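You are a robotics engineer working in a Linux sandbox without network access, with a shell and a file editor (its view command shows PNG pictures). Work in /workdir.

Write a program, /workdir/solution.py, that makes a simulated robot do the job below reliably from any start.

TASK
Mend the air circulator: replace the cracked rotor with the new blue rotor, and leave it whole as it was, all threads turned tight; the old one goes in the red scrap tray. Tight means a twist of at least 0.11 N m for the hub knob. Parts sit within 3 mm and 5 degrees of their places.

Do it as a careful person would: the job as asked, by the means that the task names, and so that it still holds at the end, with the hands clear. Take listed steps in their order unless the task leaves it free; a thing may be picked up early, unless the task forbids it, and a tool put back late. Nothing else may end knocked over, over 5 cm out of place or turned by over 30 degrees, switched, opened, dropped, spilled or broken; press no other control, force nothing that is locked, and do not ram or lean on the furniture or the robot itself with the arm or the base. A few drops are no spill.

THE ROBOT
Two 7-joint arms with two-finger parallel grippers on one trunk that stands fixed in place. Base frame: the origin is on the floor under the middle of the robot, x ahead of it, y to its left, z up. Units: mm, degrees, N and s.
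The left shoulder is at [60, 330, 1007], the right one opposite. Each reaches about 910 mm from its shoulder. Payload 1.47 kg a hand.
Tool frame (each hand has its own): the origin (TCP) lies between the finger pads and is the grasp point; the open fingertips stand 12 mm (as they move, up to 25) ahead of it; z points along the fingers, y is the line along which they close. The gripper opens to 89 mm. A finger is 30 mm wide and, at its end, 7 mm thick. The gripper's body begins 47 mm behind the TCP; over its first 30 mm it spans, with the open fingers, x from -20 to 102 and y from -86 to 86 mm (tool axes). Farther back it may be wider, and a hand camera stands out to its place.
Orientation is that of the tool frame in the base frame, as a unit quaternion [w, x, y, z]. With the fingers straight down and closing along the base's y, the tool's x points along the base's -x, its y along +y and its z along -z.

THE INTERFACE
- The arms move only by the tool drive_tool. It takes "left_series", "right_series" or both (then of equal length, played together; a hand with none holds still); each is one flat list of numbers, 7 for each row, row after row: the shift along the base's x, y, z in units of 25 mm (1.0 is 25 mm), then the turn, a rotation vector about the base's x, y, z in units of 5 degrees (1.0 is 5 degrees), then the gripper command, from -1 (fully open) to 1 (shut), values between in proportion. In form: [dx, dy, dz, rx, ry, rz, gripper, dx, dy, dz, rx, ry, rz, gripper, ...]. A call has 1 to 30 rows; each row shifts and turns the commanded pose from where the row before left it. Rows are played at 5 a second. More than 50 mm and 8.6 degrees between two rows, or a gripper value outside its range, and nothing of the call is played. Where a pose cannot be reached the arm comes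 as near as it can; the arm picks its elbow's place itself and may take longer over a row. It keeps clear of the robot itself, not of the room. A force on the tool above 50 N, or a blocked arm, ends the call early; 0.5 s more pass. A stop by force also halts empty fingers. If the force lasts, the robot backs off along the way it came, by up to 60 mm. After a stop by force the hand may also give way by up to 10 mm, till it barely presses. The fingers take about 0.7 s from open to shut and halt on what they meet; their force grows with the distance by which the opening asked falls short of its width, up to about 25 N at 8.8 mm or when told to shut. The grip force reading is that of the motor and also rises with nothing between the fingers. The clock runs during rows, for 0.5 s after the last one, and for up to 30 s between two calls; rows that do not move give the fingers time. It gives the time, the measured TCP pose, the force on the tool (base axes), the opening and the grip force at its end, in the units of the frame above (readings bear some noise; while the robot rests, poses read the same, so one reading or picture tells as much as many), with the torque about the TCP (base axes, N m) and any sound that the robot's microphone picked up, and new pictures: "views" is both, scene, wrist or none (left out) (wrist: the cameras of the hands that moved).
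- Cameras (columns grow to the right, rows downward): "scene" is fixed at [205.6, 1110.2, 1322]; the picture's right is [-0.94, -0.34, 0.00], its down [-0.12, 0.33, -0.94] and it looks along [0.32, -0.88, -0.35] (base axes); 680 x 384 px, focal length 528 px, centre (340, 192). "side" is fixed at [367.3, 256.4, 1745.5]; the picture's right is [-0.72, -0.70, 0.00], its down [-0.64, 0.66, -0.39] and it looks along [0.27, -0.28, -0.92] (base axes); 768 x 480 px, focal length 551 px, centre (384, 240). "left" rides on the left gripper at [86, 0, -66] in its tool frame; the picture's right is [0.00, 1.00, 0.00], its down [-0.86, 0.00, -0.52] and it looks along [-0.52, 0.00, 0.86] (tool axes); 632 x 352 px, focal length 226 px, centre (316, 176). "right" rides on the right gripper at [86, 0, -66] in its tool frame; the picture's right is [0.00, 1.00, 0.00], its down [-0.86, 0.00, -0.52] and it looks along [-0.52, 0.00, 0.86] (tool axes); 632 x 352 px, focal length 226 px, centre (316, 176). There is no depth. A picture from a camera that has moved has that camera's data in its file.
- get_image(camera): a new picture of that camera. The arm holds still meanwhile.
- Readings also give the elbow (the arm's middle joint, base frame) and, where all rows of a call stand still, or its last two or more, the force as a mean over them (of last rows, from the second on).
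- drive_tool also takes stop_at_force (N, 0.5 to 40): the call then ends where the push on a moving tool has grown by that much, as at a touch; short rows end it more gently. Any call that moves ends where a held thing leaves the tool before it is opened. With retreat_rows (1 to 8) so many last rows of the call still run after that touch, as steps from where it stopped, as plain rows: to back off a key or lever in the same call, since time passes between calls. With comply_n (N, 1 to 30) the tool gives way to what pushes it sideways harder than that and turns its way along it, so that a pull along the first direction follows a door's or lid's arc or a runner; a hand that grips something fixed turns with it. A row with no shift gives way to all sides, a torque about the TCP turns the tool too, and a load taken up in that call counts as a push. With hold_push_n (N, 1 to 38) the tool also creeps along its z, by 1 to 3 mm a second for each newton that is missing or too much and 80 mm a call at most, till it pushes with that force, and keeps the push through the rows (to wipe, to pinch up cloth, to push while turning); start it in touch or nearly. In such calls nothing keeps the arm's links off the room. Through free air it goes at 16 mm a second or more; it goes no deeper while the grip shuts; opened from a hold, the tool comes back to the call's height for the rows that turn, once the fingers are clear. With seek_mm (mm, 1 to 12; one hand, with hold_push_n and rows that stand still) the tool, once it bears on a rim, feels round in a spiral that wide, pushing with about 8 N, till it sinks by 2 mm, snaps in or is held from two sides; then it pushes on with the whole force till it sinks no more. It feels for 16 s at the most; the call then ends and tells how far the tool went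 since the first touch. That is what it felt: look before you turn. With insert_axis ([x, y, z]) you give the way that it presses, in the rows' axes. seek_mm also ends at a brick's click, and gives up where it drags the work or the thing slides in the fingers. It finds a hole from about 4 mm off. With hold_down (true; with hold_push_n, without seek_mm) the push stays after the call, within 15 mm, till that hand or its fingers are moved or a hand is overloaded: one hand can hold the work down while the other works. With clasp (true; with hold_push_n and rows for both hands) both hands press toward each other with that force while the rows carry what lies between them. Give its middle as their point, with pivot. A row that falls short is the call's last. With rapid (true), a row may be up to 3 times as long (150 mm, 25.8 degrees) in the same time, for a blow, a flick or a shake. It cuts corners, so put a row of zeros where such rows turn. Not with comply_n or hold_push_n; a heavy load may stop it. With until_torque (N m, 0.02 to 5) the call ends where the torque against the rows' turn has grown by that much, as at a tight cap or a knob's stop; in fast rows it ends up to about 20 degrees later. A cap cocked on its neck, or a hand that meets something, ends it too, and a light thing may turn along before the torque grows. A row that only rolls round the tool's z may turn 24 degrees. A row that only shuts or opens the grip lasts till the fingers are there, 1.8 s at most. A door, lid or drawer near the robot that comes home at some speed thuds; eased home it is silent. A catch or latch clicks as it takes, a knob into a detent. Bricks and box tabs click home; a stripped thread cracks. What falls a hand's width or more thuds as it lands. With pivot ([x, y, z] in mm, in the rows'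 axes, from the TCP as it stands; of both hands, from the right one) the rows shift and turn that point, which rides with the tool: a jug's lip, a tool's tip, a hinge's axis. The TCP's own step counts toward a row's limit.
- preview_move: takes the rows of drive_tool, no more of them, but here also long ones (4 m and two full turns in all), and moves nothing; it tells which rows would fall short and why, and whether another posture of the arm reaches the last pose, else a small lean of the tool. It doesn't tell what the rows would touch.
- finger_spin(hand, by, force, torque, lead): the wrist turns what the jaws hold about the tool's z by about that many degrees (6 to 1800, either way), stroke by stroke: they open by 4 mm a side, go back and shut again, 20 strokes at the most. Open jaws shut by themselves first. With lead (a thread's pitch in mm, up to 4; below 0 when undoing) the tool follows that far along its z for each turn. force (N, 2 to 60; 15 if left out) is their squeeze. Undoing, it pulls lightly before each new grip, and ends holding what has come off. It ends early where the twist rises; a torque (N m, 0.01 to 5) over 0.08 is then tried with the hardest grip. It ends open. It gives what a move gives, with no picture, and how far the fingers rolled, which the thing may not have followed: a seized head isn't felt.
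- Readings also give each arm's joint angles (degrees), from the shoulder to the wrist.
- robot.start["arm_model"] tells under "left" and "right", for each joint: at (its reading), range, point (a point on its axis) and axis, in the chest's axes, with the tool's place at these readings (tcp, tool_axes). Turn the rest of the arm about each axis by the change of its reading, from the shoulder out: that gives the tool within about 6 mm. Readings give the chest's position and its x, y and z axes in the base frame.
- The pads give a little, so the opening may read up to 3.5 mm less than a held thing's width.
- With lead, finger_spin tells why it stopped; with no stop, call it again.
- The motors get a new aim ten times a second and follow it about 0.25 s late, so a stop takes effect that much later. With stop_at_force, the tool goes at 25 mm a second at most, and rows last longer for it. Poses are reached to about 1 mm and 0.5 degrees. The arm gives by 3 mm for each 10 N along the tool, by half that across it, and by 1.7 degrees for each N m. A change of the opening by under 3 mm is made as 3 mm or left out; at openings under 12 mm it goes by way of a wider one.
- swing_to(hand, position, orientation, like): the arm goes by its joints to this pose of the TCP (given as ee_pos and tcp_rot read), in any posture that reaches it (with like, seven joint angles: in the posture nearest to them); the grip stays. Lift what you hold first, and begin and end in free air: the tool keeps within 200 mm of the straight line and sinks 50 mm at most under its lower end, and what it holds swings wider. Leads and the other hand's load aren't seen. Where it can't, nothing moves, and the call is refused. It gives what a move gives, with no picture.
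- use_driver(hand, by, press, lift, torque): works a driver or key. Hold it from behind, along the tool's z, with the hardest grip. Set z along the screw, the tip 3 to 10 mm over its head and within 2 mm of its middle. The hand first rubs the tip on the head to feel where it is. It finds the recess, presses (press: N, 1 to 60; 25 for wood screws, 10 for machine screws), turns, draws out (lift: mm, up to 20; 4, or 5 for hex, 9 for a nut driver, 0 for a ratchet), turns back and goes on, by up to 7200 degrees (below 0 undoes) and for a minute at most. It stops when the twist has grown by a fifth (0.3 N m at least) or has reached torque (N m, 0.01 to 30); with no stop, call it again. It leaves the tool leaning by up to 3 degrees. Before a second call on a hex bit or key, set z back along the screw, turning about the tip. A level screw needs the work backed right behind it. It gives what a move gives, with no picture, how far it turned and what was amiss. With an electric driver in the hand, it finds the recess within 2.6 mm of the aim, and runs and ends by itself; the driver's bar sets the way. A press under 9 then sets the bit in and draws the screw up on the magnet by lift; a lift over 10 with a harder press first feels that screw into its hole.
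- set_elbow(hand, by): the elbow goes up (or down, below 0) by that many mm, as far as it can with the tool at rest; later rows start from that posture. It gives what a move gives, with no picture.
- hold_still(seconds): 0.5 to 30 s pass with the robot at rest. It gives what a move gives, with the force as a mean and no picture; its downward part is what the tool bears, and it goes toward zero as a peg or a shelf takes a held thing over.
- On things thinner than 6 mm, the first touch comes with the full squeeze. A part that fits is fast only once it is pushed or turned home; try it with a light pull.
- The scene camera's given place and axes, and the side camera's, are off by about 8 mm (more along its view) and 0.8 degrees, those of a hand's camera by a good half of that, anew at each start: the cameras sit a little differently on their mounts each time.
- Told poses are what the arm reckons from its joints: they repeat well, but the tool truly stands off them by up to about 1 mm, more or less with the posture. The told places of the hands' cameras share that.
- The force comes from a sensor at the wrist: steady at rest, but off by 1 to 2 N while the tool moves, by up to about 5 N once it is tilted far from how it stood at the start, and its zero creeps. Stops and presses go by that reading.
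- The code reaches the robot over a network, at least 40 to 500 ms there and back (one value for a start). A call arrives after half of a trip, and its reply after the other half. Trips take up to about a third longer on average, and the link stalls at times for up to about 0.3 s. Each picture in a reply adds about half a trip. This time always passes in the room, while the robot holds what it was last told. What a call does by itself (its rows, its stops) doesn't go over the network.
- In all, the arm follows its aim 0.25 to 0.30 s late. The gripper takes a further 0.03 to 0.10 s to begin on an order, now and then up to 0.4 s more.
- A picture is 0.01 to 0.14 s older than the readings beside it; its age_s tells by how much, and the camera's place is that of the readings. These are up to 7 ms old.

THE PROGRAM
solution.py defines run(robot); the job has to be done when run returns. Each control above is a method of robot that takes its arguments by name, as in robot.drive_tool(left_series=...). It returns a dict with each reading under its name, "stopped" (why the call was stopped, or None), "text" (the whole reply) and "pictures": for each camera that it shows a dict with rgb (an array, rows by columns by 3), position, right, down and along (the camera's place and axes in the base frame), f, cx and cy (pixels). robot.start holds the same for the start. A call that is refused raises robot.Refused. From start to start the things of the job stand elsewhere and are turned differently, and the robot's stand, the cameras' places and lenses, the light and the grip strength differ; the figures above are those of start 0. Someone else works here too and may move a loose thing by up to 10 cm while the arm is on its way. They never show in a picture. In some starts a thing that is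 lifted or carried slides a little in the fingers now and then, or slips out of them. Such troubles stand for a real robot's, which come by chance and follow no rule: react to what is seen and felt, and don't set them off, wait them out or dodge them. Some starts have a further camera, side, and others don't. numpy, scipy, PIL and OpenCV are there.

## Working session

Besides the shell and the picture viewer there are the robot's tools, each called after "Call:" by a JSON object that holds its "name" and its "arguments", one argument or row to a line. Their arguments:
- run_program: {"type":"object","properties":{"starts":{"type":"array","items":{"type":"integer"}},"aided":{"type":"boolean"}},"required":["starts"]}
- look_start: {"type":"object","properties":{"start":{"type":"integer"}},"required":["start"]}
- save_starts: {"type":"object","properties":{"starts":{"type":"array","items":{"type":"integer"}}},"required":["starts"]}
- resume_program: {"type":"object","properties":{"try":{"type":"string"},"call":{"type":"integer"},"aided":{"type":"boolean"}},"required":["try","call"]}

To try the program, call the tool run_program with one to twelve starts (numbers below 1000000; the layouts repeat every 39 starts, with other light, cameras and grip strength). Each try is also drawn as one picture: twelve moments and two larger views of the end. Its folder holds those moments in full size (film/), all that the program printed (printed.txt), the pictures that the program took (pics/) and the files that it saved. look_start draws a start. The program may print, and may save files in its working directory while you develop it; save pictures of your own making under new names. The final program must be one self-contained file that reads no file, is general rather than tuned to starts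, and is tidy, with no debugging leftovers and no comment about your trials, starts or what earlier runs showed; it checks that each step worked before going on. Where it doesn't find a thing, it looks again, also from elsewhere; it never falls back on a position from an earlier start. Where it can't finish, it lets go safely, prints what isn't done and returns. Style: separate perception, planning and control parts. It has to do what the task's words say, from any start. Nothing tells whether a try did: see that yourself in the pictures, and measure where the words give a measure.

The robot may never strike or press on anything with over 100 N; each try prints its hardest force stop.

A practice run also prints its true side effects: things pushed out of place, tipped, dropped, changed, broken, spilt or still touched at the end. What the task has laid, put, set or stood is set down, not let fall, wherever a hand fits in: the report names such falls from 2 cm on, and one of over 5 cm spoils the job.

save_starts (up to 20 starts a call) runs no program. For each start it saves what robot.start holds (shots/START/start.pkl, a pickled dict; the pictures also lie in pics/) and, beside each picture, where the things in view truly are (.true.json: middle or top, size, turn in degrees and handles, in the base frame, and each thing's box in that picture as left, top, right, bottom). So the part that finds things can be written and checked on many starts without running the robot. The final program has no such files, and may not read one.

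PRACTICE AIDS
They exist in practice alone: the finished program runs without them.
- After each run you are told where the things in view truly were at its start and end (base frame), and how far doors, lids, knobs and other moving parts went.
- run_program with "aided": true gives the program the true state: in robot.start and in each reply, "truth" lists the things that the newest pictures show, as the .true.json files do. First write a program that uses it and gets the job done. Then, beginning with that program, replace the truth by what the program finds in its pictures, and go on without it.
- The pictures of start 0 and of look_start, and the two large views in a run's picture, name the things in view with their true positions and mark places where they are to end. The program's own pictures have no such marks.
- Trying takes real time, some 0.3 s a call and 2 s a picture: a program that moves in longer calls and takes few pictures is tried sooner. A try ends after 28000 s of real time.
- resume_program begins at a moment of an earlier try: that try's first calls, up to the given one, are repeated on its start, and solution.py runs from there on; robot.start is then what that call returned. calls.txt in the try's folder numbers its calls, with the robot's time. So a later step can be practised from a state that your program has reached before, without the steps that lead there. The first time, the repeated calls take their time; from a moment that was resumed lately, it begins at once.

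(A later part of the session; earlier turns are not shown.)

```bash
cd /workdir; cat dev/src/b_see.py
```

```text
# ======================================================================================
# Perception: pictures and colours
# ======================================================================================

BOARD_TINT = vec(0.19, 0.16)   # log(G / R) and log(B / G) of the board in white light


def ramp(value, zero, one):
    return np.clip((value - zero) / (one - zero), 0, 1)


# How much a pixel is of each colour, from log(G / R), log(B / G) and the log of its
# brightness against the board.
COLOURS = {
    "board": lambda a, b, v: ramp(b, -0.12, 0.04) * ramp(a, 0.55, 0.4) * ramp(a, -0.3, -0.1),
    "teal": lambda a, b, v: ramp(a, 0.15, 0.42) * ramp(b, 0.13, 0.03),
    "blue": lambda a, b, v: np.maximum(ramp(a, 0.28, 0.48) * ramp(b, 0.04, 0.12) * ramp(v, -0.1, 0.2),
                                       ramp(v, 0.5, 0.8) * ramp(b, 0.0, 0.05)),
    "tan": lambda a, b, v: ramp(b, -0.12, -0.3) * ramp(a, -0.3, -0.2),
    "wood": lambda a, b, v: ramp(b, -0.1, -0.3) * ramp(a, -0.7, -0.55),
    "red": lambda a, b, v: ramp(a, -0.35, -0.6) * ramp(b, -0.35, -0.25),
    "white": lambda a, b, v: ramp(v, 0.25, 0.65) * ramp(abs(b + 0.05), 0.25, 0.15)
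    * ramp(abs(a), 0.3, 0.18),
    "black": lambda a, b, v: ramp(a + b, 0.27, 0.1) * ramp(a + b, -0.55, -0.35) * ramp(v, 0.55, 0.3),
    "shiny teal": lambda a, b, v: ramp(a - b, 0.12, 0.42) * ramp(a, 0.05, 0.15),
}


class Camera:
    """What is known about a hand camera: how it sits on its mount, and its colour cast."""

    def __init__(self):
        self.mount = np.zeros(6)
        self.cast = np.zeros(2)
        self.calibrated = False


class View:
    """A picture of a hand camera."""

    def __init__(self, picture, camera, tool, opening):
        self.camera, self.tool = camera, tool
        self.rgb = cv2.GaussianBlur(picture["rgb"].astype(np.float32), (0, 0), 0.6)
        self.logs = np.log(self.rgb + 2)
        axes = np.array([picture[name] for name in ("right", "down", "along")]).T
        self.told = Frame(np.array(picture["position"], float),
                          Rotation.from_matrix(axes).as_matrix())
        self.focal, self.centre = picture["f"], vec(picture["cx"], picture["cy"]) - 0.5
        self.maps = {}
        self.clear = np.ones(self.rgb.shape[:2], np.float32)
        self.clear[:3] = self.clear[-20:] = self.clear[:, :3] = self.clear[:, -3:] = 0
        for corners in box_corners(*hand_boxes(opening)[:2])[:10]:
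            self.cover(tool.point(corners))

    def cover(self, points):
        """Leave out the part of the picture that a thing with these points hides."""
        hull = cv2.convexHull(self.project(points).astype(np.float32))
        hull = np.clip(hull, -2000, 2000).astype(np.int32)
        cv2.fillConvexPoly(self.clear, hull, 0)
        cv2.polylines(self.clear, [hull], True, 0, 5)

    def eye(self, mount=None):
        mount = self.camera.mount if mount is None else mount
        return self.told.carry(Frame(mount[:3], rotation(mount[3:])))

    def project(self, points, mount=None):
        local = self.eye(mount).local(points)
        return self.centre + self.focal * local[..., :2] / np.maximum(local[..., 2:], 1.0)

    def hit(self, pixel, height):
        """The point at this height that is seen at this pixel."""
        eye = self.eye()
        ray = eye.axes @ np.append((pixel - self.centre) / self.focal, 1)
        return eye.p + ray * (height - eye.p[2]) / ray[2]

    def tints(self):
        return np.diff(self.logs, axis=2) - self.camera.cast.astype(np.float32)

    def colour(self, name):
        if "logs" not in self.maps:
            tints, green = self.tints(), self.logs[..., 1]
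            board = green[(norm(tints - BOARD_TINT) < 0.13) & (self.clear > 0)]
            usual = np.log(78.0)
            level = np.clip(np.median(board), usual - 0.5, usual + 0.5) if board.size > 3000 else usual
            self.maps["logs"] = tints[..., 0], tints[..., 1], green - level
        if name not in self.maps:
            self.maps[name] = COLOURS[name](*self.maps["logs"]).astype(np.float32)
        return self.maps[name]

    def balance(self, board):
        """Take the camera's colour cast from how the board looks in this picture."""
        grid = np.mgrid[-150:151:15, -420:421:15, 0:1].reshape(3, -1).T
        pixels = self.project(board.point(grid))[None]
        tints = sample(np.diff(self.logs, axis=2), pixels)[sample(self.clear, pixels) > 0.99]
        bluer = tints[tints.sum(axis=1) > np.percentile(tints.sum(axis=1), 25)]
        self.camera.cast = np.median(bluer, axis=0) - BOARD_TINT
        self.maps.clear()


def sample(image, pixels):
    """The image at a 2-D array of pixels; 0 outside of it."""
    pixels = np.clip(pixels, -9, 9999).astype(np.float32)
    return cv2.remap(image, pixels[..., 0], pixels[..., 1], cv2.INTER_LINEAR)


# ======================================================================================
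# Perception: the outlines of things
# ======================================================================================

# A convex piece of a thing. Its outline is an edge with `inside` on its inner side and,
# if given, `outside` on its outer side.
Piece = namedtuple("Piece", "points inside outside", defaults=(None,))
Edges = namedtuple("Edges", "view points normals pixels tried")


def round_piece(centre, profile, inside, outside=None):
    rings = [ring(centre + z * UP, r, 96 if r > 40 else 40) for r, z in profile]
    return Piece(np.vstack(rings), inside, outside)


def placed(pieces, frame):
    return [piece._replace(points=frame.point(piece.points)) for piece in pieces]


BLADE = np.array([(24.8, -12.6, 3.9), (38.4, -21.3, 4.2), (49.0, -25.0, 4.5), (60.6, -24.7, 5.0),
                  (68.0, -15.9, 6.7), (71.9, -3.4, 8.8), (71.8, 10.6, 10.9), (67.7, 26.1, 13.4),
                  (59.3, 38.9, 15.9), (46.3, 46.9, 18.0), (38.9, 38.7, 18.0), (22.6, 12.1, 19.1)])


def rotor_pieces(colour):
    return ([round_piece(ORIGIN, [(HUB_RADIUS, 0), (HUB_RADIUS, HUB_HEIGHT - 1.4)], colour),
             round_piece(ORIGIN, [(BORE_RADIUS, HUB_HEIGHT)], None, colour)]
            + [Piece(BLADE @ turned(90 * k).T, colour) for k in range(4)])


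PIECES = {
    "board": [Piece(np.array([(x * BOARD_HALF[0], y * BOARD_HALF[1], 0)
                              for x in (-1, 1) for y in (-1, 1)]), "board", "wood")],
    "tray": [Piece(box_corners(vec(-TRAY_HALF, -TRAY_HALF, 0)[None],
                               vec(TRAY_HALF, TRAY_HALF, TRAY_HEIGHT)[None])[0], "red")],
    "socket": [round_piece(ORIGIN, [(SOCKET_RADIUS, 0), (SOCKET_RADIUS, SOCKET_HEIGHT)], "wood")],
    "sockets": [round_piece(vec(0, SOCKET_SPACING * k, 0), [(SOCKET_RADIUS, 0), (SOCKET_RADIUS, SOCKET_HEIGHT)], "wood")
                for k in (-1, 0, 1)],
    "guard": [round_piece(ORIGIN, [(BOSS_RADIUS, BOSS_FOOT), (BOSS_RADIUS, GUARD_HEIGHT)], "teal"),
              round_piece(ORIGIN, [(RIM_RADIUS, 0), (RIM_RADIUS, RIM_HEIGHT)], "teal")]
    + [round_piece(lug, [(LUG_RADIUS, 0), (LUG_RADIUS, RIM_HEIGHT)], "teal") for lug in LUGS],
    "motor": [round_piece(ORIGIN, [(RIM_RADIUS, 102), (RIM_RADIUS, GUARD_SEAT)], "white")]
    + [round_piece(lug, [(LUG_RADIUS, 96), (LUG_RADIUS, GUARD_SEAT)], "white") for lug in LUGS],
    "peg": [round_piece(ORIGIN, [(PEG_RADIUS, -0.5), (PEG_RADIUS, PEG_HEAD - 0.2)], "black"),
            round_piece(ORIGIN, [(SHANK_RADIUS, -PEG_SHANK), (SHANK_RADIUS, 0)], "black")],
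    "knob": [round_piece(ORIGIN, [(KNOB_RADIUS, 0), (KNOB_RADIUS, 18.5), (11, KNOB_HEIGHT)], "shiny teal")],
    "new rotor": rotor_pieces("blue"),
    "old rotor": rotor_pieces("tan"),
}


def pieces_of(name):
    return PIECES.get(name) or PIECES[kind_of(name)]


def core_of(name):
    """The middle of the piece by which a part is held."""
    return pieces_of(name)[0].points.mean(axis=0)


def fan_pieces(fitted):
    """What shows best of the circulator with these parts on it."""
    if "guard" not in fitted:
        return PIECES["motor"]
    return placed(PIECES["guard"], fitted["guard"]) + [
        piece for name in PEGS if name in fitted for piece in placed(PIECES["peg"][:1], fitted[name])]


def outline(view, piece, frame):
    """Points along a piece's outline: on the thing, in the picture, and the outward normals."""
    pixels = view.project(frame.point(piece.points))
    order = cv2.convexHull(np.clip(pixels, -1e4, 1e4).astype(np.float32), returnPoints=False)[:, 0]
    order = np.append(order, order[0])
    sides = np.diff(pixels[order], axis=0)
    way = np.append(0, np.cumsum(norm(sides)))
    along = np.linspace(0, way[-1], int(np.clip(way[-1] / 2.5, 16, 200)), endpoint=False)
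    side = np.clip(np.searchsorted(way, along, "right") - 1, 0, len(sides) - 1)
    points = np.stack([np.interp(along, way, piece.points[order, k]) for k in range(3)], axis=1)
    normals = sides[side] @ [[0, -1], [1, 0]] / (norm(sides[side])[:, None] + 1e-9)
    pixels = view.project(frame.point(points))
    seen = sample(view.clear, pixels[None])[0] > 0.99
    return points[seen], pixels[seen], normals[seen]


def edge_likeness(view, piece, inner, outer):
    """How well the colours at the inner and outer pixels suit this piece's edge."""
    if piece.inside is None:
        darker = sample(view.logs[..., 1], outer) - sample(view.logs[..., 1], inner)
        return sample(view.colour(piece.outside), outer) * ramp(darker, 0.15, 0.5)
    inside = view.colour(piece.inside)
    outside = (sample(view.colour(piece.outside), outer) if piece.outside
               else 1 - sample(inside, outer))
    return sample(inside, inner) * outside * sample(view.clear, outer)


def best_shift(view, pieces, frame, reach):
    """The shift in the picture, up to `reach` pixels, at which the outlines suit it best."""
    steps = np.arange(-reach, reach + 0.1, 1.0 if reach < 8 else 1.5)
    shifts = np.stack(np.meshgrid(steps, steps), axis=-1).reshape(-1, 1, 2)
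    score = -0.001 * norm(shifts[:, 0])
    for piece in pieces:
        _, pixels, normals = outline(view, piece, frame)
        if len(pixels):
            inner, outer = pixels - 1.5 * normals, pixels + 1.5 * normals
            likeness = edge_likeness(view, piece, inner + shifts, outer + shifts)
            score = score + likeness.sum(axis=1) / np.sqrt(len(pixels))
    return score.max(), shifts[score.argmax(), 0]


def find_edges(view, pieces, frame, span, shift=0.0):
    """Where the picture shows the outlines, within `span` pixels of where they should be."""
    steps = np.arange(-span - 2, span + 2.01, 0.25)
    found, tried = [(np.zeros((0, 3)), np.zeros((0, 2)), np.zeros((0, 2)))], 0
    for piece in pieces:
        points, pixels, normals = outline(view, piece, frame)
        if not len(points):
            continue
        across = (pixels + shift)[:, None] + steps[:, None] * normals[:, None]
        colours = sample(view.rgb, across)
        slope = norm(colours[:, 11:-5] - colours[:, 5:-11])
        likeness = edge_likeness(view, piece, across[:, 1:-15], across[:, 15:-1])
        peak = (slope[:, 1:-1] >= slope[:, :-2]) & (slope[:, 1:-1] > slope[:, 2:])
        strength = peak * slope[:, 1:-1] * likeness[:, 1:-1] * (likeness[:, 1:-1] > 0.2)
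        rows, best = np.arange(len(points)), strength.argmax(axis=1) + 1
        before, at, after = (slope[rows, best + k] for k in (-1, 0, 1))
        offset = steps[best + 8] + 0.125 * (before - after) / np.minimum(before - 2 * at + after, -1e-6)
        good = strength.max(axis=1) > 1 + 0.045 * colours.mean(axis=(1, 2))
        found.append((points[good], normals[good], (pixels + shift + offset[:, None] * normals)[good]))
        tried += len(points)
    return Edges(view, *(np.vstack(part) for part in zip(*found)), tried)


def misfit(edges, frame, mount=None):
    """How many pixels each edge lies off the outline of a thing at `frame`."""
    off = edges.pixels - edges.view.project(frame.point(edges.points), mount)
    return (off * edges.normals).sum(axis=1)


def tamed(misses, scale):
    """Misfits as residuals in which stray edges count little."""
    return np.sign(misses) * scale * np.sqrt(np.log1p((misses / scale) ** 2)) / 0.6


# ======================================================================================
# Perception: fitting and finding things
# ======================================================================================

# `share` is the part of the visible outline that the picture bears out, `count` the
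# number of such edge points.
Fit = namedtuple("Fit", "frame share count")
RESTING = vec(20, 20, 0.6, 0.02, 0.02, 10)
WELL_KNOWN = vec(1.5, 1.5, 1.5, 0.02, 0.02, 0.02)
NARROWING = ((3.5, 1.5), (2.0, 0.7), (1.5, 0.4))


def refine(views, pieces, guess, spread, about=None, shift=0.0):
    """Draw a thing's outlines to the edges near them. Gives a fit for each picture."""
    def misses(change):
        return [misfit(e, guess.nudged(change, about)) for e in edges]

    change = np.zeros(6)
    for span, scale in NARROWING:
        edges = [find_edges(view, pieces, guess.nudged(change, about), span, shift) for view in views]
        change = least_squares(lambda c: np.append(tamed(np.concatenate(misses(c)), scale), c / spread),
                               change, max_nfev=15).x
        shift = 0.0
    counts = [int((abs(miss) < 0.8).sum()) for miss in misses(change)]
    return [Fit(guess.nudged(change, about), count / max(e.tried, 1), count)
            for count, e in zip(counts, edges)]


def fit(view, pieces, guess, reach=4.0, spread=RESTING, about=None):
    """Fit a thing's outlines to a picture. It may be `reach` mm from the guess; `spread`
    tells how freely it shifts along and turns about each axis of `about`."""
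    distance = norm(guess.point(pieces[0].points.mean(axis=0)) - view.eye().p)
    _, shift = best_shift(view, pieces, guess, min(reach * view.focal / distance, 24))
    return refine([view], pieces, guess, spread, about, shift)[0]


def sound(found, share=0.33):
    """Whether the picture bears a fit out."""
    return found.share > share and found.count >= 10


def weight(found):
    return found.share * found.count


def fit_near(view, pieces, guess, reach):
    """Like fit; where that is not convincing, it starts anew from places round the guess."""
    fits = [fit(view, pieces, guess, reach)]
    if reach > 4 and not sound(fits[0], 0.5):
        fits += [fit(view, pieces, guess._replace(p=p), reach) for p in ring(guess.p, reach, 6)]
    return max(fits, key=weight)


def fit_any(view, pieces, guesses, reach):
    """Fit a thing that is near one of these guesses."""
    distance = norm(guesses[0].point(pieces[0].points.mean(axis=0)) - view.eye().p)
    pixels = min(reach * view.focal / distance, 10)
    return fit(view, pieces, max(guesses, key=lambda g: best_shift(view, pieces, g, pixels)[0]), reach)


def fit_held(view, name, held):
    """Fit a part that sits in the hand about as `held` says."""
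    pinch = view.tool.carry(Frame(vec(0, 0, 18), np.eye(3)))
    spread = vec(2, 0.4, 0.4, 0.3, 1.5, 5) if name in LARGE else vec(1, 0.2, 0.4, 0.02, 0.5, 0.02)
    found = fit(view, pieces_of(name), view.tool.carry(held), 4, spread, pinch)
    if name in LARGE:   # it may have slid farther than one fit goes
        found = max(found, fit(view, pieces_of(name), found.frame, 2, 2 * spread, pinch), key=weight)
    return found


def plan_map(view, image, frame, half, step):
    """The image laid on the plane of `frame`, and the points of that plane."""
    grid = np.mgrid[-half[0]:half[0] + 1:step, -half[1]:half[1] + 1:step, 0:1]
    points = frame.point(np.moveaxis(grid[..., 0], 0, -1))
    pixels = view.project(points)
    return sample(image * view.clear, pixels), sample(view.clear, pixels), points


# For a rough search: colour, height, the radii between which it shows, and those of a
# ring that is free of it.
BLOBS = {
    "guard": ("teal", 52, (0, 19), (29, 37)),
    "motor": ("white", 106, (82, 89), (94, 101)),
    "knob": ("teal", 14, (0, 11), (21, 27)),
    "new rotor": ("blue", 14, (0, 66), (78, 88)),
    "old rotor": ("tan", 14, (0, 66), (78, 88)),
    "socket": ("wood", 10, (0, 9), (17, 22)),
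    "tray": ("red", 16, (0, 80), (135, 150)),
}


def blobs(view, kind, area, half, count=3):
    """The likeliest places of a thing that stands on the plane of `area`."""
    colour, height, inner, outer = BLOBS[kind]
    step = 2 if outer[1] < 110 else 4
    area = area._replace(p=area.p + height * UP)
    image, _, points = plan_map(view, view.colour(colour), area, np.add(half, outer[1]), step)
    radius = norm(np.moveaxis(np.mgrid[-outer[1]:outer[1] + 1:step, -outer[1]:outer[1] + 1:step], 0, -1))
    plus, minus = (((low <= radius) & (radius <= high)).astype(np.float32) for low, high in (inner, outer))
    score = cv2.filter2D(image, -1, plus / plus.sum() - minus / minus.sum())
    score[(abs(area.local(points)[..., :2]) > half).any(axis=-1)] = 0
    peaks = np.argwhere((score == ndimage.maximum_filter(score, 21)) & (score > 0.2))
    peaks = sorted(map(tuple, peaks), key=lambda peak: -score[peak])[:count]
    return [points[peak] - height * UP for peak in peaks]


def find_fan(view, fitted, board, yaw):
    """The circulator anywhere on the board, its turn counted nearest to `yaw`."""
    kind, height = ("guard", GUARD_SEAT) if "guard" in fitted else ("motor", 0.0)
    return [fit_any(view, fan_pieces(fitted),
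                    [upright(spot - height * UP, yaw + turn) for turn in range(-60, 60, 4)], 6)
            for spot in blobs(view, kind, board._replace(p=board.p + height * UP), BOARD_HALF)]


def find_loose(view, name, board, yaw):
    """A thing that stands anywhere on the board, its turn counted nearest to `yaw`."""
    period = 90 if name == "tray" else PARTS[kind_of(name)].period or 1
    turns = yaw + np.arange(-period / 2, period / 2, 5)
    return [fit_any(view, pieces_of(name), [upright(spot, turn) for turn in turns], 6)
            for spot in blobs(view, name, board, np.add(BOARD_HALF, 100))]


def find_sockets(views, board):
    """The middle of the row of three peg sockets along the board's edge; or None."""
    spots = [fit(view, PIECES["socket"], upright(spot)) for view in views
             for spot in blobs(view, "socket", board, np.subtract(BOARD_HALF, 14), 6)]
    spots = np.array([spot.frame.p for spot in spots if spot.share > 0.6]).reshape(-1, 3)
    step = SOCKET_SPACING * board.axes[:, 1]
    for middle in spots:
        if all(norm(spots - middle - k * step).min() < 8 for k in (-1, 1)):
            return upright(middle, board.yaw)
    return None


def find_board(views):
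    """The job board, as the large blue oblong on the table; None if there is none."""
    step, best = 8, (0.0, None)
    grid = abs(np.moveaxis(np.mgrid[-200:201:step, -464:465:step], 0, -1)) - BOARD_HALF
    beyond = grid.max(axis=-1)
    plus, minus = ((low < beyond) & (beyond < high) for low, high in ((-45, -6), (6, 30)))
    for height, yaw in itertools.product(range(660, 841, 12), range(-12, 13, 3)):
        area = upright(vec(560, 0, height), yaw)
        maps = [plan_map(view, view.logs[..., 2] - view.logs[..., 0], area, (520, 760), step)
                for view in views]
        blue, seen = (sum(m[k] for m in maps) for k in (0, 1))
        means = []
        for band in (plus, minus):
            band = band.astype(np.float32) / band.sum()
            means.append(cv2.filter2D(blue, -1, band, borderType=cv2.BORDER_CONSTANT)
                         / np.maximum(cv2.filter2D(seen, -1, band, borderType=cv2.BORDER_CONSTANT),
                                      0.6 * len(views)))
        score = means[0] - means[1]
        peak = np.unravel_index(score.argmax(), score.shape)
        if score[peak] > max(best[0], 0.3):
            best = score[peak], upright(maps[0][2][peak], yaw)
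    return best[1]


def calibrate(camera, sightings, things, height_spread):
    """Adjust a camera's mount and the frames of resting things to several pictures.
    `things` are (pieces, frame) pairs, `sightings` (view, index of a thing) pairs.
    Gives the frames and, for each sighting, the share of its outline that fits."""
    views = list({id(view): view for view, _ in sightings}.values())
    spread = np.concatenate([[5, 5, 5, 0.6, 0.6, 0.6, height_spread], np.tile([20, 20, 10], len(things)),
                             np.full(3 * len(views), 0.25)])
    state = np.append(camera.mount, np.zeros(len(spread) - 6))

    def frame_in(state, view, index):
        x, y, yaw = state[7 + 3 * index:][:3]
        sway = 0 if view is None else state[7 + 3 * (len(things) + views.index(view)):][:3]
        return things[index][1].nudged(np.append(vec(x, y, state[6]) + sway, yaw * UP))

    def misses(state):
        return [misfit(e, frame_in(state, *s), state[:6]) for e, s in zip(edges, sightings)]

    for reach, (span, scale) in zip((13, 4, 0, 0), NARROWING[:1] + NARROWING):
        edges = []
        for view, index in sightings:
            pieces, frame = things[index][0], frame_in(state, view, index)
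            edges.append(find_edges(view, pieces, frame, span, best_shift(view, pieces, frame, reach)[1]))
        state = least_squares(lambda s: np.append(tamed(np.concatenate(misses(s)), scale), s / spread),
                              state, x_scale=spread, max_nfev=12).x
        camera.mount = state[:6]
    shares = [(abs(miss) < 0.8).sum() / max(e.tried, 1) for miss, e in zip(misses(state), edges)]
    return [frame_in(state, None, index) for index in range(len(things))], shares


# ======================================================================================
# Perception: parts that have fallen, and may lie any way
# ======================================================================================

GOOD_VIEWS = 3   # a fallen part has to show in so many of the pictures


def body_of(pieces):
    """Points that lie just within the coloured pieces of a part."""
    points = []
    for piece in pieces:
        if piece.inside:
            inward = piece.points.mean(axis=0) - piece.points
            within = piece.points + 2.5 * inward / norm(inward)[:, None]
            points.append(within[::4 if len(within) > 20 else 1])
    return np.vstack(points)


def agreement(views, images, points):
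    """For each row of points, the images' mean at them, over the views in which it is highest."""
    means = [sample(image, view.project(points)).mean(axis=1) for view, image in zip(views, images)]
    return np.sort(means, axis=0)[-GOOD_VIEWS:].mean(axis=0)


def solid_spots(views, colour, radius, near, vacant):
    """Clouds of vacant points round `near` that the pictures show in the middle of a patch of
    this colour and about this radius, the likeliest first."""
    images = []
    for view in views:
        size = radius * view.focal / norm(near - view.eye().p)
        core, surround = (cv2.GaussianBlur(view.colour(colour), (0, 0), k * size) for k in (0.5, 3))
        images.append((core - 0.7 * surround) * view.clear)
    step = 4 if radius < 15 else 7
    grid = near + np.moveaxis(np.mgrid[-240:241:step, -240:241:step, 1:190:step], 0, -1)
    score = np.array([agreement(views, images, sheet.reshape(-1, 1, 3)) for sheet in grid]).ravel()
    points = grid.reshape(-1, 3)
    score -= norm(points - near) / 2000
    likely = score > 0.1
    likely[likely] = vacant(points[likely])
    points, score = points[likely], score[likely]
    while len(points):
        aside = norm((points - points[score.argmax()])[:, :2])
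        yield points[(aside < radius / 2) & (score > 0.6 * score.max())]
        points, score = points[aside > 1.2 * radius], score[aside > 1.2 * radius]


def match_body(views, colour, body, spots, tilts):
    """Frames that bring a body's points onto the rims of its colour in the pictures: a list
    for each spot, the best first. One climber for each spot and tilt tries random steps that
    get ever shorter."""
    gaps = [ndimage.distance_transform_edt(~patch)
            + 0.5 * np.maximum(ndimage.distance_transform_edt(patch) - 3, 0)
            for patch in (view.colour(colour) > 0.4 for view in views)]
    chance, size, climbers = np.random.default_rng(0), norm(body).max(), len(spots) * len(tilts)
    points = np.vstack([chance.choice(spot, 200 * len(tilts)) for spot in spots])
    angles = chance.uniform(0, 360, points.shape)
    angles[:, 1] = np.tile(np.repeat(tilts, 200), len(spots))
    turns = Rotation.from_euler("zxz", angles, degrees=True)
    for blur in np.geomspace(size / 6, 1.5, 25):
        images = [np.where(view.clear > 0, np.exp(-gap / blur), 0.3).astype(np.float32)
                  for view, gap in zip(views, gaps)]
        bodies = points[:, None] + body @ turns.as_matrix().transpose(0, 2, 1)
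        score = agreement(views, images, bodies).reshape(climbers, -1)
        best = np.arange(climbers) * score.shape[1] + score.argmax(axis=1)
        frames = [Frame(*pair) for pair in zip(points[best], turns[best].as_matrix())]
        steps = chance.normal(size=(2, climbers, 24, 3)) * np.linspace(0, blur, 24)[:, None]
        points = (points[best, None] + 0.6 * steps[0]).reshape(-1, 3)
        turns = Rotation.from_rotvec(2 * steps[1].reshape(-1, 3) / size) * turns[np.repeat(best, 24)]
    ranks = np.argsort(-score.max(axis=1).reshape(len(spots), -1))
    return [[frames[k * len(tilts) + rank] for rank in row] for k, row in enumerate(ranks)]


def fit_in_all(views, pieces, frame, spread):
    """A thing's fit to several pictures, as the best of them bear it out."""
    for _ in range(2):
        fits = refine(views, pieces, frame, spread)
        frame = fits[0].frame
    fits = sorted(fits, key=weight)[-GOOD_VIEWS:]
    return Fit(frame, np.mean([one.share for one in fits]), sum(one.count for one in fits))


def find_fallen(views, name, near, vacant):
    """Fits of a part that lies any way on or over the board round the point `near`.
    `vacant` tells the points at which it can be."""
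    pieces, core, large = pieces_of(name), core_of(name), name in LARGE
    radius = BOSS_RADIUS if name == "guard" else PARTS[kind_of(name)].radius
    spots = list(itertools.islice(solid_spots(views, pieces[0].inside, radius, near, vacant), 2 if large else 10))
    if not spots:
        return []
    tilts = np.linspace(0, 70, 50) if large else np.linspace(0, 180, 7)
    guesses = []
    for frames in match_body(views, pieces[0].inside, body_of(pieces) - core, spots, tilts):
        for frame in (frame._replace(p=frame.point(-core)) for frame in frames[:8 if large else 2]):
            if all(norm(frame.p - other.p) > 8 or frame.relate(other).tilt > 20 for other in guesses):
                guesses += [frame, overturned(name, frame)]
    fits = (fit_in_all(views, pieces, frame, 10.0) for frame in guesses)
    return [found for found in fits if vacant(found.frame.point(core))]
```

```bash
cd /workdir; cat dev/src/c_plan.py
```

```text
# ======================================================================================
# Planning: reach
# ======================================================================================

SHOULDERS = {"left": vec(60, 330, 1007), "right": vec(60, -330, 1007)}
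UPPER_ARM, FOREARM, FOREARM_BEND, WRIST_BACK, WRIST_ASIDE = 297.7, 351.2, 12.7, 247.0, 76.0
Posture = namedtuple("Posture", "stretch bend roll")


def posture(side, pose):
    """With the elbow up: the span from shoulder to wrist, and the wrist's bend and roll."""
    x, y, z = pose.axes.T
    to_hub = pose.p - WRIST_BACK * z - SHOULDERS[side]
    forearm = to_hub / norm(to_hub)
    for _ in range(5):
        aside = forearm - (forearm @ z) * z
        aside /= norm(aside) + 1e-9
        span = to_hub - WRIST_ASIDE * aside
        stretch = norm(span)
        along = span / stretch
        over = UP - along[2] * along
        cosine = (FOREARM ** 2 + stretch ** 2 - UPPER_ARM ** 2) / (2 * FOREARM * stretch)
        dip = np.arccos(np.clip(cosine, -1, 1)) + np.radians(FOREARM_BEND)
        forearm = np.cos(dip) * along - np.sin(dip) * over / (norm(over) + 1e-9)
    bend = np.degrees(np.arccos(np.clip(forearm @ z, -1, 1)))
    if aside[:2] @ to_hub[:2] < 0 and bend < 90:
        bend = -bend
    return Posture(stretch, bend, angle_of([aside @ x, -aside @ y]))


def stresses(side, pose):
    """How near a pose is to each of the arm's limits: 0 where it is far, 1 at the limit."""
    stretch, bend, roll = posture(side, pose)
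    ends = np.array([pose.p, pose.p - WRIST_BACK * pose.axes[:, 2]])
    to_other = norm((ends - SHOULDERS[side] * [1, -1, 1])[:, :2]).min()
    return np.maximum(vec((stretch - 590) / 54, (300 - stretch) / 110, (45 - bend) / 30,
                          (bend - 115) / 35, (abs(roll) - 125) / 45, (300 - to_other) / 55), 0)


def strain(side, pose):
    """0 for an easy pose, growing toward the arm's limits, infinite beyond them."""
    shares = stresses(side, pose)
    return np.inf if shares.max() > 1 else float(shares @ shares)


def outward(side, point):
    return angle_of(point - SHOULDERS[side])


def nearest_side(sides, point):
    return min(sides, key=lambda side: norm(point - SHOULDERS[side]))


def unwound(side, pose):
    """The same pose, with its heading counted the way the wrist can turn to it."""
    ahead = outward(side, pose.p - WRIST_BACK * pose.axes[:, 2])
    return pose._replace(heading=wrap(pose.heading, ahead - posture(side, pose).roll))


# ======================================================================================
# Planning: where things are, and room for the hand
# ======================================================================================

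def shell(centre, profile, spacing=5.0):
    """Points on a round thing, from the (radius, height) pairs of its outline."""
    return np.vstack([ring(centre + z * UP, r, max(6, int(2 * np.pi * r / spacing)))
                      for r, z in profile])


def box_shell(half, heights, spacing=8.0):
    edge = np.arange(-half, half, spacing)
    side = np.array([(x, -half, z) for x in edge for z in heights])
    return np.vstack([side @ turned(90 * k).T for k in range(4)])


def lug_shells(heights):
    return [shell(lug, [(LUG_RADIUS, z) for z in heights] + [(6, heights[-1])], 3.0)
            for lug in LUGS]


SHELLS = {
    "motor": np.vstack([box_shell(62, [12], 4.0), shell(ORIGIN, [(4, SHAFT_TOP)]),
                        shell(ORIGIN, [(52, 25), (52, 45), (40, 60), (58, 76), (75, 81), (80, 91)], 8.0),
                        shell(ORIGIN, [(RIM_RADIUS, 101), (RIM_RADIUS, GUARD_SEAT)])]
                       + lug_shells([96, GUARD_SEAT])),
    "guard": np.vstack([shell(ORIGIN, [(RIM_RADIUS, RIM_HEIGHT), (84, 14), (82, 22), (80, 29),
                                       (70, 33), (55, 37), (40, 41), (BOSS_RADIUS, GUARD_HEIGHT),
                                       (10, GUARD_HEIGHT)])] + lug_shells([RIM_HEIGHT])),
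    "rotor": shell(ORIGIN, [(ROTOR_RADIUS, 4), (ROTOR_RADIUS, 18), (55, 18), (38, 18),
                            (HUB_RADIUS, HUB_HEIGHT), (8, HUB_HEIGHT)], 7.0),
    "knob": shell(ORIGIN, [(KNOB_RADIUS, 0), (KNOB_RADIUS, 11), (KNOB_RADIUS, KNOB_HEIGHT),
                           (5, KNOB_HEIGHT)]),
    "peg": shell(ORIGIN, [(SHANK_RADIUS, -PEG_SHANK), (PEG_RADIUS, 0), (PEG_RADIUS, 9),
                          (PEG_RADIUS, PEG_HEAD)], 4.0),
    "socket": shell(ORIGIN, [(SOCKET_RADIUS, 7), (SOCKET_RADIUS, SOCKET_HEIGHT)], 3.0),
    "tray": box_shell(TRAY_HALF, [16, TRAY_HEIGHT]),
}

# Where the parts sit on the circulator. The first lug is the one along its x.
SEATS = {"rotor": upright(ROTOR_SEAT * UP), "knob": upright(KNOB_SEAT * UP),
         "guard": upright(GUARD_SEAT * UP)}
LUG_SEATS = {peg: upright(lug + PEG_SEAT * UP, angle_of(lug)) for peg, lug in zip(PEGS, LUGS)}


def leaflet_gap(points):
    """How far points in the board's frame are in front of the leaflet that leans behind it."""
    return (BOARD_HALF[0] + 25 - points[..., 0]) * 0.9 + points[..., 2] * 0.42


class Bench:
    """Where everything is: parts fitted to the circulator, and things on the board."""

    def __init__(self, board, fan):
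        self.board, self.fan = board, fan
        self.fitted = {"old rotor": SEATS["rotor"], "knob": SEATS["knob"], "guard": SEATS["guard"],
                       **LUG_SEATS}
        self.loose = {}
        self.slack = set()    # fitted parts that are not fast yet
        self.astray = set()   # things that may not be where they should be
        self.awry = set()     # parts that have fallen, and are yet to be put down properly

    def frames(self):
        return {"motor": self.fan, **self.loose,
                **{name: self.fan.carry(seat) for name, seat in self.fitted.items()}}

    def on_board(self, frame):
        """The frame stood upright on the board."""
        return upright(vec(*frame.p[:2], self.board.p[2]), frame.yaw)

    def level(self, height):
        """Bring the board and all that stands on it to this height."""
        self.board = self.board._replace(p=vec(*self.board.p[:2], height))
        self.fan = self.on_board(self.fan)
        self.loose = {name: self.on_board(frame) for name, frame in self.loose.items()}

    def put_sockets(self, row):
        for name, step in (("right socket", -1), ("middle socket", 0), ("left socket", 1)):
            self.loose[name] = self.on_board(row.carry(upright(vec(0, SOCKET_SPACING * step, 0))))

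    def remove(self, name):
        self.fitted.pop(name, None)
        self.loose.pop(name, None)
        self.slack.discard(name)
        self.awry.discard(name)

    def settle(self, name, frame):
        """Note where a part was found to lie. It is awry, unless it is still fitted, or is a
        peg in a socket or flat on the board."""
        if name in self.fitted and frame.tilt < 10 and norm(frame.p - self.frames()[name].p) < 4:
            return
        self.remove(name)
        sockets = [seat for seat in self.empty(self.sockets()) if norm(seat.p - frame.p) < 6]
        flat = lying(name, self.on_board(frame).p, foot_heading(frame))
        if name in PEGS and sockets:
            self.loose[name] = sockets[0]
        elif name in PEGS and 70 < frame.tilt < 125 and norm(frame.p - flat.p) < 4:
            self.loose[name] = flat
        else:
            self.loose[name] = frame
            self.awry.add(name)

    def room(self, without=None, reserved=()):
        things = [(name, frame) for name, frame in self.frames().items() if name != without]
        return Room(self.board, things + list(reserved))

    def empty(self, seats):
        """Those of these seats that have no peg in them."""
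        pegs = [frame.p for name, frame in self.frames().items() if name in PEGS]
        return [seat for seat in seats if all(norm(seat.p - peg) > 8 for peg in pegs)]

    def vacant(self, name, points):
        """At which of these points the core of this thing can be, as the others are."""
        vacant = leaflet_gap(self.board.local(points)) > -20
        for other, frame in self.frames().items():
            kind = kind_of(other)
            if other != name and kind in PARTS:
                vacant &= norm(points - frame.point(core_of(other))) > PARTS[kind].width / 2 + 3
            if other != name and kind != "rotor":
                vacant &= cKDTree(SHELLS[kind]).query(frame.local(points))[0] > (11 if name == "knob" else 7)
        return vacant

    def in_tray(self, name):
        return name in self.loose and abs(self.tray_floor().local(self.loose[name].point(core_of(name)))).max() < 25

    def lugs(self):
        return [self.fan.carry(seat) for seat in LUG_SEATS.values()]

    def tray_floor(self):
        return self.loose["tray"].carry(upright(TRAY_FLOOR * UP))

    def sockets(self):
        return [upright(frame.p + SOCKET_HEIGHT * UP) for name, frame in self.loose.items()
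                if kind_of(name) == "socket"]


class Room:
    """What the hand has to keep clear of: things, the board, and the leaflet behind it."""

    def __init__(self, board, things):
        self.board = board
        self.points = np.vstack([frame.point(SHELLS[kind_of(name)]) for name, frame in things])
        self.top = self.points[:, 2].max()

    def gap(self, pose, opening):
        """The least gap round the hand beyond what it wants; below 0 it does not fit."""
        low, high, wanted = hand_boxes(opening)
        axes = pose.axes
        corners = pose.p + box_corners(low, high) @ axes.T
        corners = self.board.local(corners)
        gap = (np.minimum(corners[..., 2], leaflet_gap(corners)).min(axis=1) - wanted).min()
        local = (self.points - pose.p) @ axes
        local = local[((local > low.min(0) - 30) & (local < high.max(0) + 30)).all(axis=1)]
        if len(local):
            outside = np.maximum(np.maximum(low[:, None] - local, local - high[:, None]), 0)
            gap = min(gap, (norm(outside).min(axis=1) - wanted).min())
        return min(gap, 25.0)

    def gap_round(self, foot, radius, height=np.inf):
        """The least gap round an upright cylinder."""
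        offset = self.points - foot
        aside = np.maximum(norm(offset[:, :2]) - radius, 0)
        over = np.maximum(np.maximum(-offset[:, 2], offset[:, 2] - height), 0)
        return np.hypot(aside, over).min()

    def heights_at(self, foot, radius):
        """How high over `foot` the things are that come this near to the plumb line there."""
        offset = self.points - foot
        return offset[norm(offset[:, :2]) < radius, 2]

    def cruising_height(self, depth=0.0):
        """How high the TCP passes over everything with a load that hangs this deep."""
        return self.top + 18 + max(depth, 32.0)


# ======================================================================================
# Planning: grips, and the ways to and from them
# ======================================================================================

class Way(namedtuple("Way", "cost grip free aside high")):
    """The poses that lead out from a grip: straight up till free, aside, and on high."""

    def shifted(self, by):
        return Way(self.cost, *(pose.shifted(by) for pose in self[1:]))


NO_WAY = Way(np.inf, None, None, None, None)
PITCHES = (0, 8, 14, 20)
PEG_PITCHES = np.array([0, -10, 10, -17, 15, 20, -24, -30, -36, -42])
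LYING_PITCH = 60.0


def cheapest(ways):
    return min(ways, key=lambda way: way.cost, default=NO_WAY)


def bounds(name, frame):
    """The foot, radius and height of an upright cylinder round a part."""
    points = frame.point(SHELLS[kind_of(name)])
    middle = frame.point(PARTS[kind_of(name)].height / 2 * UP)
    low = min(points[:, 2].min(), frame.p[2])
    return vec(*middle[:2], low), norm((points - middle)[:, :2]).max(), points[:, 2].max() - low


def exits(room, grip, foot, radius, height):
    """The shifts by which a freed part may go on: up and backward along the hand, or out
    from under what hangs over it."""
    back = -np.sign(grip.pitch or -1) * bearing(grip.heading)
    shifts = [far * back + up * UP for far, up in ((0, 30), (25, 45), (45, 35), (65, 25))]
    if room.heights_at(foot, radius + 12).max(initial=0) > height + 15:
        tall = room.points[room.points[:, 2] > foot[2] + height + 15].mean(axis=0)
        away = bearing(angle_of(foot - tall))
        shifts += [far * way + 3 * UP for far in (35, 60, 90) for way in (away, back)]
    return shifts


def way_out(side, room, name, frame, grip, rise, limit=np.inf):
    """The best way out for a hand that holds, at `grip`, a part that is at `frame`."""
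    grip, opening = unwound(side, grip), PARTS[kind_of(name)].opening
    effort = strain(side, grip)
    if effort >= limit:
        return NO_WAY
    free = grip.raised(rise)
    snug = min(room.gap(grip.toward(free, share), opening) for share in np.linspace(0, 1, 2 + int(rise / 30)))
    if snug < 0:
        return NO_WAY
    foot, radius, height = bounds(name, frame)
    best = NO_WAY._replace(cost=limit)
    for shift in exits(room, grip, foot, radius, height):
        aside = free.shifted(shift)
        high = aside.at_height(max(room.cruising_height(grip.p[2] - foot[2]), aside.p[2]))
        cost = max(effort, strain(side, aside), strain(side, high)) + norm(shift[:2]) / 100
        cost += max(0, 1 - snug / 2) ** 2
        if cost >= best.cost:
            continue
        path = [free.toward(aside, share) for share in (0.5, 1)]
        path += [aside.toward(high, share) for share in np.linspace(0, 1, 7)[1:-1]]
        gap = min(min(room.gap(pose, opening),
                      room.gap_round(foot + pose.p - grip.p, radius, height) - 5) for pose in path)
        cost += max(0, 1 - gap / 8) ** 2
        if gap >= 0 and cost < best.cost:
            best = Way(cost, grip, free, aside, high)
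    return best if best.grip else NO_WAY


def best_way(side, room, name, places, rise):
    """The best way among (frame of the part, grip) pairs; an easy wrist counts a little."""
    best = NO_WAY
    for frame, grip in sorted(places, key=lambda place: abs(posture(side, place[1]).roll)):
        extra = abs(posture(side, grip).roll) / 900
        way = way_out(side, room, name, frame, grip, rise, best.cost - extra)
        best = cheapest([best, way._replace(cost=way.cost + extra)])
    return best


def least_rise(name, frame):
    """How far the fingers go up from a grip till they are over the part."""
    part = PARTS[kind_of(name)]
    return 26.0 if frame.tilt > 10 else part.height - part.tips + 7


def rise_from(room, name, frame):
    """How far a part must go straight up till it is free of what is beside it."""
    foot, radius, height = bounds(name, frame)
    heights = room.heights_at(foot, radius + 5)
    return max(least_rise(name, frame), heights[heights < height + 15].max(initial=0) + 7)


def grip_on(name, frame, heading, pitch):
    """The pose that holds a part that stands upright. Leaning fingers take it nearer to
    their low corner, and so much higher that this corner stays clear."""
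    part, pose = PARTS[kind_of(name)], Pose(frame.p, heading, pitch)
    lean = np.sin(np.radians(pitch))
    up, ahead = (6.2, 7.0) if name in PEGS else (12.0, 18.0)
    tips = (part.tips + up * abs(lean)) * UP + ahead * lean * bearing(heading)
    return pose.shifted(tips - fingertip(part.width) * pose.axes[:, 2])


def headings_at(room, name, frame):
    """The headings that suit a grip on a part, or on a peg in its seat."""
    if name == "guard":   # the camera between two lugs, so that it sees both
        return frame.yaw + vec(60, 180, 300)
    if name in PEGS and frame.p[2] > room.board.p[2] + ROTOR_SEAT:   # along the lug
        return frame.yaw + vec(0, -6, 6, 180, 174, 186)
    return np.arange(0.0, 360, 15)


def way_to_grip(side, room, name, frame, pitch):
    """The best way to grip an upright part with this pitch."""
    places = [(frame, grip_on(name, frame, heading, pitch))
              for heading in headings_at(room, name, frame)]
    return best_way(side, room, name, places, rise_from(room, name, frame))


def holding(held, frame):
    """The pose in which a part that sits in the hand at `held` stands upright at `frame`."""
    axis = held.axes[:, 2]
    pose = Pose(ORIGIN, 0.0, angle_of([-axis[2], axis[0]]))
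    pose = pose._replace(heading=frame.yaw - pose.frame.carry(held).yaw)
    return pose._replace(p=frame.p - pose.axes @ held.p)


def way_to_put(side, room, name, held, frame, period):
    """The best way to put a held part at `frame`, turned by any multiple of `period`;
    without a period, by any angle."""
    if period:
        yaws = frame.yaw + np.arange(0, 360, period)
    else:
        yaws = headings_at(room, name, frame) - holding(held, upright(frame.p)).heading
    places = [(upright(frame.p, yaw), holding(held, upright(frame.p, yaw))) for yaw in yaws]
    return best_way(side, room, name, places, rise_from(room, name, frame))


# ======================================================================================
# Planning: who carries a part, and where it waits
# ======================================================================================

Carry = namedtuple("Carry", "cost side pitch")
Route = namedtuple("Route", "cost peg grips seat direct")   # a peg's next move toward its lug
DETOUR = 2.6   # from this cost on, a part is better put down and taken anew on its way


def pitches_for(name):
    """The pitches with which a part can be fitted: the knob is spun about the tool's axis."""
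    return (0,) if name == "knob" else PITCHES


def all_pitches(name):
    """The pitches with which a part can be taken up to be set down again."""
    return PITCHES + ((-12, -20, 28) if name in LARGE else (-12, -24, 32, 45, 58))


def plan_carry(room, name, source, target, sides, pitches=PITCHES):
    """The arm and pitch with which a part goes best from one place to another."""
    best = Carry(np.inf, None, None)
    for side, pitch in itertools.product(sides, pitches):
        cost = (pitch / 25) ** 2
        for frame in (target, source):
            if cost < best.cost:
                cost += way_to_grip(side, room, name, frame, pitch).cost
        if cost < best.cost:
            best = Carry(cost, side, pitch)
    return best


def free_spots(room, name, near, yaws):
    """Frames on the board with room for a part, each with a cost: the nearer and the
    roomier, the lower."""
    discs, footing = [(ORIGIN, PARTS[kind_of(name)].radius)], (50.0, 50.0)
    roomy = 100 if name == "knob" else 45
    if name == "guard":
        discs = [(ORIGIN, RIM_RADIUS)] + [(lug, LUG_RADIUS) for lug in LUGS]
        footing = (RIM_RADIUS + 4, 65.0)
    half = np.subtract(BOARD_HALF, footing)
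    spots = room.board.point(list(itertools.product(np.linspace(-half[0], half[0], 11),
                                                    np.linspace(-half[1], half[1], 49), [0])))
    plan, found = cKDTree(room.points[:, :2]), []
    for yaw in yaws:
        gaps = np.min([plan.query((spots + turned(yaw) @ middle)[:, :2])[0] - radius
                       for middle, radius in discs], axis=0)
        costs = norm(spots - near) / 400 + np.maximum(1 - gaps / roomy, 0) ** 2 + abs(yaw - yaws[0]) / 200
        found += [(cost, upright(spot, yaw)) for cost, spot in zip(costs[gaps > 10], spots[gaps > 10])]
    return sorted(found, key=lambda pair: pair[0])


def plan_spot(room, name, frame, sides, pitches=PITCHES, getting_there=lambda spot: 0.0):
    """A free spot for the part at `frame` to stand, from which each of these arms can take
    it again; or None. `getting_there` tells what it costs to bring the part to a spot."""
    def effort(side, spot):
        raised = upright(spot.p + 80 * UP)
        return min(pitch / 30 + strain(side, grip_on(name, raised, outward(side, spot.p), pitch))
                   for pitch in pitches)

    yaws = frame.yaw + (vec(0, -30, 30, 60) if name == "guard" else vec(0))
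    spots = [(cost + sum(effort(side, spot) for side in sides), spot)
             for cost, spot in free_spots(room, name, frame.p, yaws)[:600]]
    best, least = None, np.inf
    for cost, spot in sorted(spots, key=lambda pair: pair[0])[:60]:
        for side in sides:
            if cost + 0.2 < least:
                cost += plan_carry(room, name, spot, spot, [side], pitches).cost / 2
        if cost + 0.2 < least:
            cost += getting_there(spot)
        if cost + 0.2 < least:
            best, least = spot, cost
    return best


def peg_costs(side, room, peg, frame):
    """What it costs to hold an upright peg at `frame`, for each of the pitches."""
    return np.array([way_to_grip(side, room, peg, frame, pitch).cost + abs(pitch) / 120
                     for pitch in PEG_PITCHES])


def match_pegs(sources, targets):
    """Share the targets out among the sources, both given by their peg costs. Gives the
    index pairs that can do without a detour, the hardest first."""
    if not targets:
        return []
    costs = (np.array(sources)[:, None] + np.array(targets)).min(axis=2)
    pairs = zip(*linear_sum_assignment(np.minimum(costs, DETOUR)))
    return sorted((pair for pair in pairs if costs[pair] < DETOUR), key=lambda pair: -costs[pair])


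# ======================================================================================
# Planning: parts that lie on their sides, or awry
# ======================================================================================

def lying_grip(name, frame, heading, pitch):
    """The pose that holds a lying part, with the fingers just off the board."""
    part, pose = PARTS[kind_of(name)], Pose(frame.point(9.3 * UP), heading, pitch)
    tips = (2.2 + 15 * abs(np.sin(np.radians(pitch))) - part.radius) * UP
    return pose.shifted(tips - fingertip(part.width) * pose.axes[:, 2])


def raising_grip(name, frame):
    """The grip on a lying part from behind, with which the hand can stand it up."""
    return lying_grip(name, frame, foot_heading(frame), LYING_PITCH)


def way_to_raise(side, room, name, frame):
    return way_out(side, room, name, frame, raising_grip(name, frame), least_rise(name, frame))


def tilted_grips(name, frame, pitches):
    """The poses that hold a tilted part as if it stood upright, each with a cost."""
    base, headings = tipped(frame.p, foot_heading(frame), frame.tilt), (0, 180)
    if frame.tilt < 7:
        base, headings = upright(frame.p), range(0, 360, 15)
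    grips = [(pitch, Pose.nearest(base.carry(grip_on(name, upright(ORIGIN), heading, pitch).frame)))
             for pitch in pitches for heading in headings]
    return [((pitch / 25) ** 2 + abs(grip.pitch) / 60, grip) for pitch, grip in grips]


def rescue_grips(name, frame):
    """The poses that hold a part however it lies, each with a cost. A small part that is
    upside down is held so that the hand can lay it on its side."""
    if frame.tilt < 55 or name in LARGE:
        return tilted_grips(name, frame, all_pitches(name)) if frame.tilt < 90 else []
    if frame.tilt > 130:
        return tilted_grips(name, overturned(name, frame), [LYING_PITCH - 90])
    return [(0.0, raising_grip(name, frame))] + [
        (1.5 + abs(pitch) / 60, lying_grip(name, frame, foot_heading(frame) + turn, pitch))
        for turn in (0, 180) for pitch in (0, 15, -15, 30, -30, 45)]


def way_to_rescue(side, room, name, frame):
    """The best way to grip a part however it lies; if need be, a little higher than usual."""
    best, rise = NO_WAY, rise_from(room, name, frame)
    for higher, (cost, grip) in itertools.product((0, 3, 6), rescue_grips(name, frame)):
        cost += higher / 2
        way = way_out(side, room, name, frame, grip.raised(higher), rise, best.cost - cost)
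        best = cheapest([best, way._replace(cost=way.cost + cost)])
    return best


def plan_bed(room, name, held, near, side):
    """A free spot where this arm can lay a held part and raise it again; or None."""
    best, least = None, 5.0
    for cost, spot in free_spots(room, name, near, [0])[:400:3]:
        for turn in (-110, -80, -50, 50, 80, 110) if cost < least - 0.3 else ():
            bed = lying(name, spot.p, outward(side, spot.p) + turn)
            way = way_to_raise(side, room, name, bed)
            total = cost + way.cost
            if total < least:
                total += strain(side, way.high._replace(pitch=10)) + way_to_lay(side, room, name, held, bed).cost
            if total < least:
                best, least = bed, total
    return best


def way_to_lay(side, room, name, held, bed):
    """The way to lay a held part on its bed, as flat as the hand can tip it."""
    stand = holding(held, upright(ORIGIN)).pitch
    if abs(stand) > 44:   # it lies across the fingers already
        poses = [Pose(ORIGIN, foot_heading(bed) + 90 + 90 * np.sign(stand), stand - 90 * np.sign(stand))]
    else:
        poses = [Pose(ORIGIN, foot_heading(bed), min(stand + 90, LYING_PITCH))]
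    places = []
    for pose in poses:
        frame = pose.frame.carry(held)
        fingers = pose.frame.point([(x, 0, fingertip(PARTS[kind_of(name)].width)) for x in (-15, 15)])
        low = min(frame.point(SHELLS[kind_of(name)])[:, 2].min(), fingers[:, 2].min() - 2)
        shift = vec(*(bed.p - frame.p)[:2], room.board.p[2] - low)
        places.append((frame._replace(p=frame.p + shift), pose.shifted(shift)))
    return best_way(side, room, name, places, least_rise(name, bed))


# ======================================================================================
# Planning: travel, and where to look from
# ======================================================================================

def way_across(side, start, end, steady):
    """The poses between two high ones. The hand turns on the way or at one of the ends, as
    is easiest. If need be it passes nearer to the shoulder or, unless it has to keep its
    load `steady`, comes upright meanwhile."""
    def leanings(pose):
        pitches = () if steady or -1 < pose.pitch <= 40 else (10, 35) if pose.pitch > 0 else (10,)
        others = [unwound(side, pose._replace(pitch=pitch)) for pitch in pitches]
        return others + [pose] if pose.pitch > 40 else [pose] + others

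    def vias(a, b):
        middle = a.toward(b, 0.5)
        inward = [middle.shifted(-by * bearing(outward(side, middle.p))) for by in (70, 140)]
        return [middle, b._replace(p=a.p), a._replace(p=b.p)] + inward

    def worst(path):
        path = [start, *path, end]
        return max(least, *(stresses(side, a.toward(b, share)).max()
                            for a, b in zip(path, path[1:]) for share in (0.2, 0.4, 0.6, 0.8, 1)))

    end = unwound(side, end)
    least = max(0.8, stresses(side, start).max(), stresses(side, end).max())
    return min(([a, via, b] for a in leanings(start) for b in leanings(end) for via in vias(a, b)), key=worst)


PARKING = {"left": Pose(vec(380, 480, 1110), 0, 25), "right": Pose(vec(380, -450, 1110), 0, 25)}


def view_pose(side, room, target, distance, turn, pitch):
    """A pose whose camera sees `target` from about this far, above the fingers in the
    picture. `turn` is the heading, counted from the way out from the shoulder."""
    ahead = outward(side, target)
    best, least = None, np.inf
    for back, nearer, less in itertools.product((0, 30, 60, 100), (0, 35, 70, 105, -40, -80),
                                                (1, 0.85, 0.7)):
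        cost = back / 100 + abs(nearer) / 120 + (1 - less) * 2
        if cost >= least:
            continue
        pose = Pose(target, ahead + turn * less, pitch)
        sight = Pose(target, pose.heading, pitch - CAMERA_LEAN + 6).axes[:, 2]
        pose = pose.shifted(-(distance + back) * sight - pose.axes @ CAMERA_AT
                            - nearer * bearing(ahead))
        cost += strain(side, pose)
        above = pose.at_height(max(pose.p[2], room.cruising_height()))
        if cost < least and strain(side, above) < np.inf and all(
                room.gap(pose.toward(above, share), OPEN) > 15 for share in (0, 0.33, 0.67)):
            best, least = unwound(side, pose), cost
    return best
```

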